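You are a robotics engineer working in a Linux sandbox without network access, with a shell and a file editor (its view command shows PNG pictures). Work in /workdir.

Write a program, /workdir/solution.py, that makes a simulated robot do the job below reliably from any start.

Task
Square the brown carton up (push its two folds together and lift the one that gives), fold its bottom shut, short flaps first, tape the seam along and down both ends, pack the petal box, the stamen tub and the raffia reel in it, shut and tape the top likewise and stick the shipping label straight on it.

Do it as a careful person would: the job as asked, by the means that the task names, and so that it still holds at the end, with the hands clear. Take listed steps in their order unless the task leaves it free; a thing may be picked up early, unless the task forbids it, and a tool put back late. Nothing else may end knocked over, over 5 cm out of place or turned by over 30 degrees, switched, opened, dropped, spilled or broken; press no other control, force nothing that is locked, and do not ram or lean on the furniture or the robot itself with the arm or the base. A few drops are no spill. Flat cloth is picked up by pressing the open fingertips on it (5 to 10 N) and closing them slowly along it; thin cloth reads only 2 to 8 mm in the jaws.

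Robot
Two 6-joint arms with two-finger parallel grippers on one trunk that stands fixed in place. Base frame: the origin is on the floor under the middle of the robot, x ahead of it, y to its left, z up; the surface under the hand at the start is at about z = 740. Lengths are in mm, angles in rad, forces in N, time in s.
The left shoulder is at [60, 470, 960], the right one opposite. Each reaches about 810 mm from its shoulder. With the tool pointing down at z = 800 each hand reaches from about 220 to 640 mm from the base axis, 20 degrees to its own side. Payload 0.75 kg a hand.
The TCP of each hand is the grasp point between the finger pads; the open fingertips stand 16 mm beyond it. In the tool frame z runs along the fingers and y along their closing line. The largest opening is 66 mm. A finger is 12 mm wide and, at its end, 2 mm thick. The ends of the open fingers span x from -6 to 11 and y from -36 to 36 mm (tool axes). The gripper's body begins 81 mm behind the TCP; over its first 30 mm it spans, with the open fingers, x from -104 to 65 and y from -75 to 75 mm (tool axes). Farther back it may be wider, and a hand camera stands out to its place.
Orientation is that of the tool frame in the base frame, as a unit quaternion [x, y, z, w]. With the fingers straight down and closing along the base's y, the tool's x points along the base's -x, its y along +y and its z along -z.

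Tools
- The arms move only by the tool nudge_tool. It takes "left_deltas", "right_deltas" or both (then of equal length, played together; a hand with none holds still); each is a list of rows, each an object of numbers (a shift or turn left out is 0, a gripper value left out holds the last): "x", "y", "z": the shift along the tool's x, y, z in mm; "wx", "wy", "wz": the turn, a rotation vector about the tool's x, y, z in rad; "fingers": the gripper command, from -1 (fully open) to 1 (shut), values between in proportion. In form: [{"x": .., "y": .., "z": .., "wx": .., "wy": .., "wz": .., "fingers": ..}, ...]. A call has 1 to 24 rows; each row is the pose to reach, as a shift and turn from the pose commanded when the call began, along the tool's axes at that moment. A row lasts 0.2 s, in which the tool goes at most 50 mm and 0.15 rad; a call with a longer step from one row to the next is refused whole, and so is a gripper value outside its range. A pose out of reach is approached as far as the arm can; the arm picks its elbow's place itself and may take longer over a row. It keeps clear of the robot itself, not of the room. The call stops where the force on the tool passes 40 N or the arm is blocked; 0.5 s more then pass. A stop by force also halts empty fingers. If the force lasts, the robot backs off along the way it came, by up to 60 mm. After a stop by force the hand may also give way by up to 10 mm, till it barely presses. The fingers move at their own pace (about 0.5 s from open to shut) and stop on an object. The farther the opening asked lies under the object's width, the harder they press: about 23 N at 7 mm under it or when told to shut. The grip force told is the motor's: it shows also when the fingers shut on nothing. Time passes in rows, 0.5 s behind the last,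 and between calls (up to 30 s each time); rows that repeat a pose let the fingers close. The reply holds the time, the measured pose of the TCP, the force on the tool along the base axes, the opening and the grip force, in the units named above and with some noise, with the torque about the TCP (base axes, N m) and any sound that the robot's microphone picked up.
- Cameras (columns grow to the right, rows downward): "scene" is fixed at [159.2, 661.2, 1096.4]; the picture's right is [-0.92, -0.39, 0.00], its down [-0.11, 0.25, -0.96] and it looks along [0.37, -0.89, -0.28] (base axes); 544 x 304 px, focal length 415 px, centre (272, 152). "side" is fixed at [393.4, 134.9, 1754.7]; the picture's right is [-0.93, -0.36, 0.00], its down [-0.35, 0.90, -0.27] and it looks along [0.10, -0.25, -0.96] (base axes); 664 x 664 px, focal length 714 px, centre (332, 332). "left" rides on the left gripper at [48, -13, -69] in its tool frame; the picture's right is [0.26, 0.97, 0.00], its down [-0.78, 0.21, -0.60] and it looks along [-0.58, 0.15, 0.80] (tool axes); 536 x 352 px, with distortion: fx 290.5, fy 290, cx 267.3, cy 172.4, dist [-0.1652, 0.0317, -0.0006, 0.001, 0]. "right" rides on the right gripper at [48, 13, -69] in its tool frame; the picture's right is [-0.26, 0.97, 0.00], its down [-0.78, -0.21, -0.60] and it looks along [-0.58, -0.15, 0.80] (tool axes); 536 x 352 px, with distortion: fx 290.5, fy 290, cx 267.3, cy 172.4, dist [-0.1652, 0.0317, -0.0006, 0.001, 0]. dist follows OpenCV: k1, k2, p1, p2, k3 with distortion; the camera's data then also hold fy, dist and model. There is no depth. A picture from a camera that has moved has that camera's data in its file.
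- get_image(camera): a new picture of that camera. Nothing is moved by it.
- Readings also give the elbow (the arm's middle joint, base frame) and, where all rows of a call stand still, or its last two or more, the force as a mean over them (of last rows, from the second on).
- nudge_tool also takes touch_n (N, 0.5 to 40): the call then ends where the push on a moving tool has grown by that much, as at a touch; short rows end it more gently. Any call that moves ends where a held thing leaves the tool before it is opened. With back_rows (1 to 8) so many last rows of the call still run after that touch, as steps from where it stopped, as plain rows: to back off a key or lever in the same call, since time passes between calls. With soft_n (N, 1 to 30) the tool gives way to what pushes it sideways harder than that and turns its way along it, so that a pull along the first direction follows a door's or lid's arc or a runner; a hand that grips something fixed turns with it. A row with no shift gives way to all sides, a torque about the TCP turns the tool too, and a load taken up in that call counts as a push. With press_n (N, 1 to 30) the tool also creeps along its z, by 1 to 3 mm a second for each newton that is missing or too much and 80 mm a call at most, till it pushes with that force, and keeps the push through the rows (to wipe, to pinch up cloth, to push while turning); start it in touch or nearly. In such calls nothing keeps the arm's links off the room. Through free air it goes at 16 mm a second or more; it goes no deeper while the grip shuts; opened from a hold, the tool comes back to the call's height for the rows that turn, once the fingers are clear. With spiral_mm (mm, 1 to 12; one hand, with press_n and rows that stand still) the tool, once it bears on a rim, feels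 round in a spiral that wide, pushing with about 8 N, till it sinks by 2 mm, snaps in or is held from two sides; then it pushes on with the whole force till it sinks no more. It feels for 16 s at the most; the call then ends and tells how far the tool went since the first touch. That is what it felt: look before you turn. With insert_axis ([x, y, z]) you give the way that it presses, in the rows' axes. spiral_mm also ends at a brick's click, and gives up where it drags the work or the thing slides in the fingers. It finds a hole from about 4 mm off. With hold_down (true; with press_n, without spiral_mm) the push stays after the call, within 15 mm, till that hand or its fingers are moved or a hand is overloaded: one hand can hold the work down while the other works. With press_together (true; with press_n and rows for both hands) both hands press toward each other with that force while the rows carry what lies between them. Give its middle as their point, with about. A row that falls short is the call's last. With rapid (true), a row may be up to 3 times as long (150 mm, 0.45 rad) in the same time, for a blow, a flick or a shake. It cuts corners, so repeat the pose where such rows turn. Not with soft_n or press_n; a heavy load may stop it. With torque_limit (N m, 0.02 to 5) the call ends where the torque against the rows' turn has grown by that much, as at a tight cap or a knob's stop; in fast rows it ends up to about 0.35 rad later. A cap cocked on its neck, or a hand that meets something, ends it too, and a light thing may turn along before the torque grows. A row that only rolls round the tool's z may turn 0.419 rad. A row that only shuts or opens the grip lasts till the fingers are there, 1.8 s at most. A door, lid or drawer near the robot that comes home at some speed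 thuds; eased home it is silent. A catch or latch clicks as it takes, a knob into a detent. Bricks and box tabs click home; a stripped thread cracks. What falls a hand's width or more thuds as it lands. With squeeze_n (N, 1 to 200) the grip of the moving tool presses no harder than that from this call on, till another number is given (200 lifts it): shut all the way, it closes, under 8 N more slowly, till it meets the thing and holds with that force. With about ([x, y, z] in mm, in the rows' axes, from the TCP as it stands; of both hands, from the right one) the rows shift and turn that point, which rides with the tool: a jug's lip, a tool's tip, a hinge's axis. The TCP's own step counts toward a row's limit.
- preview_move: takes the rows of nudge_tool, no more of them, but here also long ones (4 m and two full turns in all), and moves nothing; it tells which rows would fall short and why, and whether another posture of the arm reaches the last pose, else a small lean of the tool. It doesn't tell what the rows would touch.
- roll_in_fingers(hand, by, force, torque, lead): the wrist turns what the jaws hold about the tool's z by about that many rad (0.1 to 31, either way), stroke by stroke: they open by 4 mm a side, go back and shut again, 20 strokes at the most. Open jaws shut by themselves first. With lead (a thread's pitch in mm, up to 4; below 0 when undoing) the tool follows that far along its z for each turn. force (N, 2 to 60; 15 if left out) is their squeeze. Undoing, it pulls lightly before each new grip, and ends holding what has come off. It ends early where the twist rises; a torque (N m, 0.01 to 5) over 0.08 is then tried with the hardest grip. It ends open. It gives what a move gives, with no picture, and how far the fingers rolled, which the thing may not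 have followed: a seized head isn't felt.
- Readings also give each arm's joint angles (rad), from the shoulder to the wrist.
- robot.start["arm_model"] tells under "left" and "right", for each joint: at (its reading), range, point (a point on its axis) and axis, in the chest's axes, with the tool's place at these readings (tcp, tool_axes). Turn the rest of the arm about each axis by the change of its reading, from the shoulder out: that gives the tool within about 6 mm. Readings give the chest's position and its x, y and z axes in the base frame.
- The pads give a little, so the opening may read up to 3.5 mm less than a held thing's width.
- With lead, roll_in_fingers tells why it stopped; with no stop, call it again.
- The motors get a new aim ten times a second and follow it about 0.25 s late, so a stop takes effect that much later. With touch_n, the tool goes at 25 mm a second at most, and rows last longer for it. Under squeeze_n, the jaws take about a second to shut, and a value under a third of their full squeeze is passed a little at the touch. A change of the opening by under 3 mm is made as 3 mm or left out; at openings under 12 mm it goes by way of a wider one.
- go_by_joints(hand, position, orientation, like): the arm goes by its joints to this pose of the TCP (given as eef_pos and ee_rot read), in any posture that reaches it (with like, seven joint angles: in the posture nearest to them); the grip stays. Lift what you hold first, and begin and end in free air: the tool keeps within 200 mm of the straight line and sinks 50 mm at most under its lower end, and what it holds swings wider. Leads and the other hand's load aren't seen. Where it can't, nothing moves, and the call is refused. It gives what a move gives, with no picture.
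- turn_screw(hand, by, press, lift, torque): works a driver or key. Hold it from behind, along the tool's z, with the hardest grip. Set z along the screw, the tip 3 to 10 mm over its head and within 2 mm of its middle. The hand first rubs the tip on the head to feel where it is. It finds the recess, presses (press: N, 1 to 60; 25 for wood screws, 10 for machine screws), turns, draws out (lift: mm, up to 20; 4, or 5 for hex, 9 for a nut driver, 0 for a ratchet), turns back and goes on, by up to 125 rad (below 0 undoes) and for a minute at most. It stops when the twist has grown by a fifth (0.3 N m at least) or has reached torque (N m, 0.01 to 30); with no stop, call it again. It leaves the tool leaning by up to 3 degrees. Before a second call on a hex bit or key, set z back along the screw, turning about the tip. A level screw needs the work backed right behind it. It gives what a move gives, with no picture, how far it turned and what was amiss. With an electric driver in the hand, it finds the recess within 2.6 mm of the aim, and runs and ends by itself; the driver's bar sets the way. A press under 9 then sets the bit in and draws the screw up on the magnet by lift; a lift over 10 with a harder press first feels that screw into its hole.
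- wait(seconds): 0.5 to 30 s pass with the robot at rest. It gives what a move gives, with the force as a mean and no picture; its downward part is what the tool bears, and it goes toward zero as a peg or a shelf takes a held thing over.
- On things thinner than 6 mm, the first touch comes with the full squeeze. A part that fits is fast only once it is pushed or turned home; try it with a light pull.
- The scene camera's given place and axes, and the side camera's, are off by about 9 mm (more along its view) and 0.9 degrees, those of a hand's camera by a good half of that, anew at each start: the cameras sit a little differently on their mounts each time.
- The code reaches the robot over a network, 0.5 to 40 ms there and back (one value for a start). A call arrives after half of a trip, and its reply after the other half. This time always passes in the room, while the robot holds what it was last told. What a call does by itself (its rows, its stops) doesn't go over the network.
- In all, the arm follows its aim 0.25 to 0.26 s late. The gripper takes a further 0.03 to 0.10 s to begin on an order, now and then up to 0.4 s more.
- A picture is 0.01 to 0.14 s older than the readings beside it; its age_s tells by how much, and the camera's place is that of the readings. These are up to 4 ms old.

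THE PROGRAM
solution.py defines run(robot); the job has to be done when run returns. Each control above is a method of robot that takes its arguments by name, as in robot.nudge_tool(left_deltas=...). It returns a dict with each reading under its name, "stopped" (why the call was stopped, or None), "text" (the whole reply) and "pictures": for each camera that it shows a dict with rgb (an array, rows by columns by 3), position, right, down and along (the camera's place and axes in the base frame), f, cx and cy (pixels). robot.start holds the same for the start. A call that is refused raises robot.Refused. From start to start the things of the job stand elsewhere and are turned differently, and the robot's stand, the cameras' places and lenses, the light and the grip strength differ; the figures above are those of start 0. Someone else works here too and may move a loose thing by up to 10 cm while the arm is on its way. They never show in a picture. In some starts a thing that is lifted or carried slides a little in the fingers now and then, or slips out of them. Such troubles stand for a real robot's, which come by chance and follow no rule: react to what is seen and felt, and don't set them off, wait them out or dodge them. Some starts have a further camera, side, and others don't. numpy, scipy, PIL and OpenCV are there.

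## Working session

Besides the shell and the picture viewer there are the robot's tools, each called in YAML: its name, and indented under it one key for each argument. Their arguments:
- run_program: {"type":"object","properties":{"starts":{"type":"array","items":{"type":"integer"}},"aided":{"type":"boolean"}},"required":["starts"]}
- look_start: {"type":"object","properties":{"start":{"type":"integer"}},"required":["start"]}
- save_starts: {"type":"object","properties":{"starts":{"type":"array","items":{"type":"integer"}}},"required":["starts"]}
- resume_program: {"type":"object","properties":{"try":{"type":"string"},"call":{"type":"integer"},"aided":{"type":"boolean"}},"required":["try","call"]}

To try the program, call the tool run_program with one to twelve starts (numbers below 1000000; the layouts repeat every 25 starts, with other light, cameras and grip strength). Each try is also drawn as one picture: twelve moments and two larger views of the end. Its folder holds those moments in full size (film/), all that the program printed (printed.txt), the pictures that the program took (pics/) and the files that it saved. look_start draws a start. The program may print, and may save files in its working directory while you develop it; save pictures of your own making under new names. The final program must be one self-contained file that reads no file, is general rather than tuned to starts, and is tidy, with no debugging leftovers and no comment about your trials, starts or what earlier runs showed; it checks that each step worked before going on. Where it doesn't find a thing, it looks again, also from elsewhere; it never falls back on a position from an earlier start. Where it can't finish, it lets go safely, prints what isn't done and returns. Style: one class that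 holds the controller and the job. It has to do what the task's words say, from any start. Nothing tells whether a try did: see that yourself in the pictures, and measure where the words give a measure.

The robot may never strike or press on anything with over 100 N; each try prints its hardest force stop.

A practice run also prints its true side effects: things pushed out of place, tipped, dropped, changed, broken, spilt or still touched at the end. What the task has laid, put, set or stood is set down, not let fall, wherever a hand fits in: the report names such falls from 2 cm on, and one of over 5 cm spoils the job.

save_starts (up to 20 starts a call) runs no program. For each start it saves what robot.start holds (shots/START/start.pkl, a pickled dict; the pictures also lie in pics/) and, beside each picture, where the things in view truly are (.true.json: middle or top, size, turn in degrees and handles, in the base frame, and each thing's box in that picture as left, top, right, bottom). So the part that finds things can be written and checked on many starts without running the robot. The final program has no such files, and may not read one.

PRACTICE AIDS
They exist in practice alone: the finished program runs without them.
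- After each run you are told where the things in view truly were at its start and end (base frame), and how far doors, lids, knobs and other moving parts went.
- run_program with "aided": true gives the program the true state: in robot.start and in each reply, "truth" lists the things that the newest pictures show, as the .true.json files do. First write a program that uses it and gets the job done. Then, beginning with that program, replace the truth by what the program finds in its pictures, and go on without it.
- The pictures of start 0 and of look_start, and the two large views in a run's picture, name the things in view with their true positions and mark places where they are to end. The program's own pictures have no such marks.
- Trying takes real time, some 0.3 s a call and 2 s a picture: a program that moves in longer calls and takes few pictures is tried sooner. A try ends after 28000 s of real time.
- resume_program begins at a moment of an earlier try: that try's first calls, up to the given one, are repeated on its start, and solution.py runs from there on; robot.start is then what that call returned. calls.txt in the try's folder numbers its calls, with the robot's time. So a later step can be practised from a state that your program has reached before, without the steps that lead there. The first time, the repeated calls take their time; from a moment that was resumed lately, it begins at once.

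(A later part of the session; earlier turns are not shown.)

```bash
cd /workdir && ls runs | tail -30 && for s in 200 210 215 205; do echo "=== $s"; tail -25 runs/123_start$s/out.txt | cut -c1-260; done
```

```text
117_start2
117_start3
117_start4
118_start6
118_start7
118_start8
119_start8
120_start8
121_start6
121_start7
122_start100
122_start101
122_start103
122_start105
122_start107
122_start112
122_start117
122_start123
123_start200
123_start202
123_start204
123_start205
123_start208
123_start209
123_start210
123_start211
123_start212
123_start215
123_start217
123_start219
=== 200
  pinch [11.9 -3.3 57.9] [  1.6 -15.1  -0.4]
[940] l p=468,115,1037 e=0,1,1 F=3,-1,4 r p=429,-219,902 e=1,2,1 F=-4,-4,-1 w=2.4 w 90 B 90 ? 90 90 T 0 0 0 -0 (424,-215,793 161 90)
[946] l p=311,-140,920 e=1,0,2 F=-4,10,0 r p=427,-229,901 e=1,-2,0 F=5,3,-3 w=2.6 w 90 B 90 90 90 90 T -5 0 0 6 (423,-219,792 160 90)
[948] l p=326,-147,915 e=-2,-1,1 F=-8,12,2 r p=431,-230,901 e=4,-4,0 F=-1,-6,-2 w=2.6 w 90 B 90 90 90 90 T -4 0 0 17 (427,-221,793 159 90)
[950] l p=342,-152,907 e=-1,0,1 F=-7,11,1 r p=434,-224,902 e=5,-4,1 F=-1,-8,-2 w=2.4 w 90 B 90 90 90 90 T 1 0 0 33 (427,-220,793 159 90)
[952] l p=354,-156,897 e=-2,0,4 F=-7,10,4 r p=433,-224,901 e=4,-4,0 F=-2,-7,-2 w=2.4 w 90 B 90 ? 90 90 T 1 0 0 48 (427,-220,793 159 90)
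[954] l p=362,-158,882 e=3,0,7 F=-3,8,6 r p=432,-221,901 e=3,-1,0 F=-2,-4,-2 w=2.4 w 90 B 90 90 90 90 T 1 0 0 66 (426,-217,793 159 90)
[956] l p=366,-158,865 e=6,0,6 F=0,0,6 r p=431,-220,901 e=2,0,0 F=-4,-5,-2 w=2.6 w 90 B 90 90 ? 90 T 1 0 0 85 (425,-216,793 159 90)
[958] l p=367,-156,843 e=5,2,0 F=-1,6,5 r p=431,-220,901 e=2,0,0 F=-4,-4,-1 w=2.6 w 90 B 90 90 ? 90 T 1 0 0 107 (425,-216,793 159 90)
  seen card [ 452.7 -134.5  -21.    89.7    2.9    1.1    0.7   46.6] 176 22
[980] l p=404,-16,908 e=0,1,3 F=0,-4,-2 w=2.6 r p=549,-213,918 e=1,-1,-3 F=11,2,0 w 91 B ? 90 90 90 T 1 -4 12 54 (421,-212,793 158 90)
[982] l p=403,-17,908 e=0,2,3 F=-5,11,2 w=2.9 r p=537,-202,920 e=3,-2,1 F=-4,-6,2 w 91 B ? 90 90 90 T 1 -2 19 54 (420,-211,793 158 90)
[984] l p=401,-23,908 e=0,1,3 F=-5,12,4 w=2.6 r p=527,-192,914 e=4,-4,3 F=-3,-7,1 w 91 B ? 90 90 90 T 1 2 29 54 (421,-213,792 158 90)
[986] l p=401,-24,908 e=-1,1,3 F=-6,12,4 w=2.6 r p=516,-178,903 e=2,-2,3 F=-6,-7,1 w 91 B 90 90 90 90 T 1 3 47 54 (421,-213,792 158 90)
[988] l p=401,-25,907 e=0,0,2 F=-4,13,2 w=2.6 r p=510,-171,888 e=0,0,3 F=-7,-8,2 w 91 B 90 90 90 90 T 1 3 63 54 (421,-213,792 158 90)
[990] l p=401,-25,908 e=0,0,3 F=-4,10,3 w=2.6 r p=505,-168,870 e=-4,2,1 F=1,0,6 w 91 B 90 90 90 ? T 1 3 80 54 (421,-213,792 158 90)
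[992] l p=401,-25,907 e=0,0,2 F=-4,10,1 w=2.6 r p=505,-168,855 e=-3,2,1 F=2,1,6 w 91 B 90 90 90 ? T 1 2 95 54 (422,-214,792 158 90)
[1003] l p=379,-70,863 e=10,4,6 F=7,-5,14 w=24.2 r p=505,-170,850 e=-3,0,-4 F=-1,-2,3 w 91 B 90 ? 90 90 T 1 66 100 89 (419,-215,793 157 90)
  TEXT 1004 ['stopped in row 4 (left hand): the held thing left the tool; the commanded pose is now the measured one']
== 10 fold_shut [1004] t=1114 w 91 B 90 90 90 90 T 1 70 89 92 (419,-215,792 157 90) | reel 534,-133,773 -98 | tub 503,-189,776 -167 | box 431,-123,767 -22 tilt 3 | label 615,104,815 -88
TRACE KeyError('left') 
   whole: try: step() 
   persist: return step() 
   fold_shut: self.flatten_left_flap() 
   flatten_left_flap: self.move(right=(p + 65 * UP, R), step=15)
=== 210
[269] l p=302,-154,990 e=0,0,0 F=0,0,0 r p=387,-220,981 e=0,0,0 F=3,2,2 w=2.8 
MISHAP an arm was stopped on its way ['fold_shut', 'crease', 'press_short_flap', 'move', 'move', 'check_stop']
[270] l p=302,-154,990 e=0,0,0 F=0,0,0 r p=387,-220,981 e=0,0,0 F=3,2,2 w=2.8 w 86 B -2 0 54 29 T ? -0 0 -0 (456,-59,876 160 90)
  lags [ 8.5 15.5]
  seen card [ 426.9 -141.1  -22.1   86.5    0.5   46.    -0.4   11.4] 204 21
[296] l p=301,-142,1007 e=3,2,7 F=-5,10,-2 r p=397,-232,984 e=0,-4,-1 F=4,3,-2 w=2.5 w 86 B -2 -3 54 18 T ? -1 0 -0 (463,-63,880 157 91)
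[298] l p=313,-148,999 e=1,2,5 F=-7,11,-1 r p=402,-227,985 e=3,-4,0 F=-3,-8,-3 w=2.5 w 86 B -2 0 54 28 T ? -1 0 -0 (465,-62,877 158 90)
[300] l p=324,-154,994 e=0,1,9 F=-7,11,2 r p=405,-228,985 e=5,-7,0 F=-3,-9,-4 w=2.8 w 87 B -2 1 54 36 T ? -1 0 -0 (466,-63,876 158 90)
[302] l p=333,-158,986 e=0,0,15 F=-8,13,6 r p=406,-229,985 e=6,-8,-1 F=0,-10,-5 w=2.8 w 87 B -2 0 54 46 T ? -1 0 -0 (466,-63,877 158 90)
[304] l p=339,-158,977 e=5,1,22 F=0,-1,12 r p=406,-228,985 e=6,-8,0 F=-2,-8,-4 w=2.8 w 88 B -2 1 54 55 T ? -1 0 -0 (466,-63,877 157 90)
[306] l p=341,-156,953 e=6,2,12 F=1,-2,9 r p=402,-223,985 e=2,-2,-1 F=-5,-7,-6 w=2.5 w 88 B -2 2 54 80 T 2 -1 0 -0 (460,-59,876 157 90)
[308] l p=339,-157,931 e=3,3,4 F=0,0,6 r p=401,-222,985 e=1,-2,-1 F=-5,-6,-4 w=2.5 w 88 B -1 2 54 100 T 2 -1 ? -0 (460,-58,876 157 90)
  seen card [ 422.1 -141.3  -22.8   88.     3.8   46.1   -3.9   47.7] 140 42
[326] l p=376,-32,993 e=-1,-1,4 F=-1,5,2 w=2.3 r p=480,-181,982 e=-3,3,-1 F=5,2,6 w 88 B 2 1 56 50 T 1 -0 0 -0 (455,-59,878 158 90)
[328] l p=376,-32,992 e=-1,-1,3 F=-1,4,0 w=2.3 r p=478,-178,969 e=-2,3,2 F=-7,-5,0 w 88 B 2 1 68 50 T 1 0 0 -0 (455,-59,877 158 90)
[330] l p=376,-32,992 e=-1,-1,3 F=-1,4,1 w=2.3 r p=476,-177,954 e=-3,3,2 F=2,1,5 w 88 B 2 1 82 50 T 1 0 0 ? (455,-59,877 158 90)
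[332] l p=376,-32,993 e=-1,-1,4 F=-1,3,0 w=2.3 r p=476,-176,939 e=-2,3,1 F=1,2,6 w 88 B 2 1 96 50 T 1 0 0 ? (455,-59,877 158 90)
[343] l p=353,-73,946 e=10,6,4 F=7,-4,14 w=23.5 r p=475,-178,935 e=-3,1,-3 F=0,0,5 w 90 B 68 1 100 90 T ? 0 0 -0 (454,-61,876 156 90)
  TEXT 344 ['stopped in row 3 (left hand): the held thing left the tool; the commanded pose is now the measured one']
== 6 fold_shut [344] t=353 w 91 B 68 1 88 91 T 0 0 0 -0 (453,-64,876 156 90) | reel 423,272,765 -90 | tub 475,215,769 -90 | box 375,160,760 -90 | label 599,155,815 -90
TRACE KeyError('left') 
   whole: try: step() 
   persist: return step() 
   fold_shut: self.flatten_left_flap() 
   flatten_left_flap: self.move(right=(p + 65 * UP, R), step=15)
=== 215
  lags [ 7.7 14.4]
  seen card [ 428.1 -137.9  -23.8   89.1    1.    46.6   -0.4   23.1] 166 31
[384] l p=317,-141,993 e=3,2,-2 F=-6,12,-1 r p=403,-222,987 e=2,0,1 F=-4,-6,-2 w=2.3 w 86 B -1 -1 52 33 T ? -1 0 0 (468,-61,876 156 90)
[386] l p=328,-147,989 e=1,2,3 F=-9,16,1 r p=407,-223,988 e=5,-5,2 F=-2,-10,-4 w=2.5 w 87 B -1 1 52 41 T ? -1 0 0 (468,-63,877 156 90)
[388] l p=337,-152,979 e=0,2,6 F=-10,17,6 r p=408,-225,987 e=6,-7,2 F=0,-11,-4 w=2.5 w 88 B -1 1 52 53 T ? -1 0 0 (468,-64,877 156 90)
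[390] l p=343,-152,968 e=5,2,12 F=1,-2,10 r p=407,-223,987 e=5,-5,2 F=-2,-8,-4 w=2.5 w 88 B -1 2 52 65 T 1 -1 0 0 (468,-63,876 155 90)
[392] l p=343,-151,941 e=4,3,0 F=2,-3,6 r p=405,-219,987 e=3,-1,2 F=-3,-6,-3 w=2.5 w 88 B -1 2 52 92 T 2 -1 ? 0 (466,-60,876 156 90)
[394] l p=342,-151,925 e=3,4,-2 F=3,-3,6 r p=404,-218,987 e=2,0,2 F=-4,-4,-1 w=2.5 w 88 B -1 2 52 108 T 2 -1 ? 0 (465,-59,876 156 90)
  seen card [ 427.5 -137.1  -24.6   87.1    5.    46.8   -3.9   48. ] 148 58
[414] l p=388,-26,992 e=2,1,3 F=0,2,2 w=2.3 r p=484,-179,982 e=-4,3,-1 F=3,1,3 w 88 B 2 1 57 55 T 2 0 0 0 (462,-59,878 156 90)
[416] l p=388,-26,992 e=2,1,3 F=-1,3,0 w=2.3 r p=482,-176,970 e=-3,3,3 F=-9,-7,1 w 88 B 2 1 67 55 T 2 1 0 ? (461,-59,877 156 90)
[418] l p=388,-26,992 e=2,1,3 F=0,1,1 w=2.3 r p=480,-175,953 e=-5,3,0 F=2,2,5 w 88 B 2 1 82 55 T 1 1 0 ? (461,-59,877 156 90)
[420] l p=388,-26,992 e=2,0,3 F=-1,2,2 w=2.3 r p=480,-175,939 e=-4,2,1 F=2,2,6 w 88 B 2 0 96 55 T 1 1 0 ? (461,-59,877 156 90)
  TEXT 430 ['stopped in row 1 (left hand): the held thing left the tool; the commanded pose is now the measured one']
[431] l p=362,-67,946 e=11,5,4 F=0,2,2 w=20.7 r p=479,-178,935 e=-4,-1,-3 F=4,1,5 w 92 B 70 0 100 91 T ? 0 0 0 (459,-61,877 153 90)
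[437] l p=362,-67,946 e=10,6,4 F=0,-2,-2 w=21.6 r p=471,-121,971 e=0,2,1 F=10,10,7 w 92 B 69 0 88 89 T 1 ? 0 0 (458,-62,877 153 90)
[439] l p=317,-56,962 e=0,0,-1 F=6,-13,-9 w=32.0 r p=466,-117,973 e=-5,7,2 F=4,8,7 w 90 B 65 0 88 88 T 1 ? 0 0 (410,-49,883 153 90)
[441] l p=316,-56,961 e=-2,0,-2 F=7,-10,-10 w=32.2 r p=465,-118,968 e=-5,8,9 F=4,10,14 w 90 B 70 0 89 88 T 1 ? 0 0 (409,-48,883 153 90)
[443] l p=316,-55,961 e=-1,0,-2 F=6,-11,-12 w=32.4 r p=465,-118,967 e=-5,9,19 F=3,10,27 w 90 B 71 0 89 88 T 1 ? 0 0 (409,-48,883 153 90)
== 6 fold_shut [443] t=462 w 90 B 71 0 89 88 T 1 ? 0 0 (409,-48,883 153 90) | reel 526,212,765 -19 | tub 462,167,769 -88 | box 368,118,760 111 | label 630,144,815 -109
TRACE RuntimeError('a long flap does not go down') 
   persist: return step() 
   fold_shut: self.flatten_left_flap() 
   flatten_left_flap: self.check_flat('right') 
   check_flat: raise RuntimeError('a long flap does not go down')
=== 205
 wall 1 97
  spot tape gun [ 550. -620.  -10.] 0.62
  seen warm [ 555.1 -621.8  -13. ] 178 30
  seen warm [ 553.4 -622.1  -12.4] 69 32
 last look warm [-1.6 -0.2  0.6]
  seen vivid [ 12.1 -10.8  -2.    2.9] 63 27
[620] l p=313,-105,945 e=-1,-2,5 F=-1,0,22 r p=429,-204,1122 e=8,-6,-1 F=12,0,-3 w=22.2 t=684 gun h=19,7,-3 tw=3 pv=3 roller=129,5,-3  -0 3 ? 1 (411,-66,881 152 91)
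[626] l p=311,-106,946 e=-3,-3,5 F=-2,0,22 r p=415,-198,1110 e=10,-9,5 F=15,-1,0 w=24.4 t=688 gun h=21,5,-4 tw=10 pv=2 roller=125,2,-13  -1 ? ? 1 (404,-66,886 152 92)
[632] l p=312,-105,943 e=-2,-2,3 F=0,-1,20 r p=430,-205,1091 e=10,-7,7 F=12,0,0 w=25.2 t=693 gun h=19,6,-4 tw=11 pv=1 roller=116,3,-38  -1 ? ? 1 (396,-60,877 151 90)
 wall 0 105
  spot tape gun [ 542. -620.  -10.] 0.63
  seen warm [ 547.5 -621.3  -12.1] 171 31
  seen warm [ 545.8 -621.6  -11.6] 68 31
 last look warm [-1.7 -0.3  0.5]
  seen vivid [  9.6 -10.1  -2.6   3.3] 63 29
[663] l p=313,-104,944 e=-1,-2,3 F=0,0,20 r p=427,-206,1117 e=6,-6,-3 F=12,0,-4 w=21.8 t=739 gun h=17,9,-3 tw=-0 pv=4 roller=113,6,-7  -1 ? ? 1 (396,-60,877 151 90)
[669] l p=313,-105,945 e=-1,-2,5 F=0,0,23 r p=412,-199,1102 e=8,-9,0 F=14,-1,-3 w=23.7 t=743 gun h=18,6,-4 tw=7 pv=2 roller=108,2,-22  -1 ? ? 1 (391,-60,880 151 91)
[675] l p=313,-105,945 e=-1,-2,5 F=0,0,21 r p=417,-200,1090 e=11,-12,9 F=16,-2,1 w=25.5 t=747 gun h=18,4,-5 tw=12 pv=1 roller=113,3,-35  -3 ? ? 1 (388,-62,880 150 91)
 wall 0 121
== 7 tape [680] t=763 w 92 B 90 90 90 90 T -1 ? ? 1 (395,-61,876 150 90) | reel 461,171,765 -146 | tub 506,104,769 -87 | box 379,91,760 0 | label 590,54,815 -89 | gun 517,-627,769 -13
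TRACE RuntimeError('the tape does not stick') 
   main: whole(Dev(robot),quiet=False) 
   whole: try: step() 
   tape: self.tape_half() 
   tape_half: raise RuntimeError('the tape does not stick')
```

```bash
cd /workdir; wc -l dev/job/*.py
```

```text
  277 dev/job/a_geom.py
  541 dev/job/b_core.py
  217 dev/job/c_goods.py
  140 dev/job/c_square.py
  136 dev/job/d_stand.py
  191 dev/job/e_close.py
  207 dev/job/f_tape.py
   37 dev/job/g_flip.py
   61 dev/job/h_pack.py
   84 dev/job/i_label.py
   27 dev/job/j_job.py
 1918 total
```

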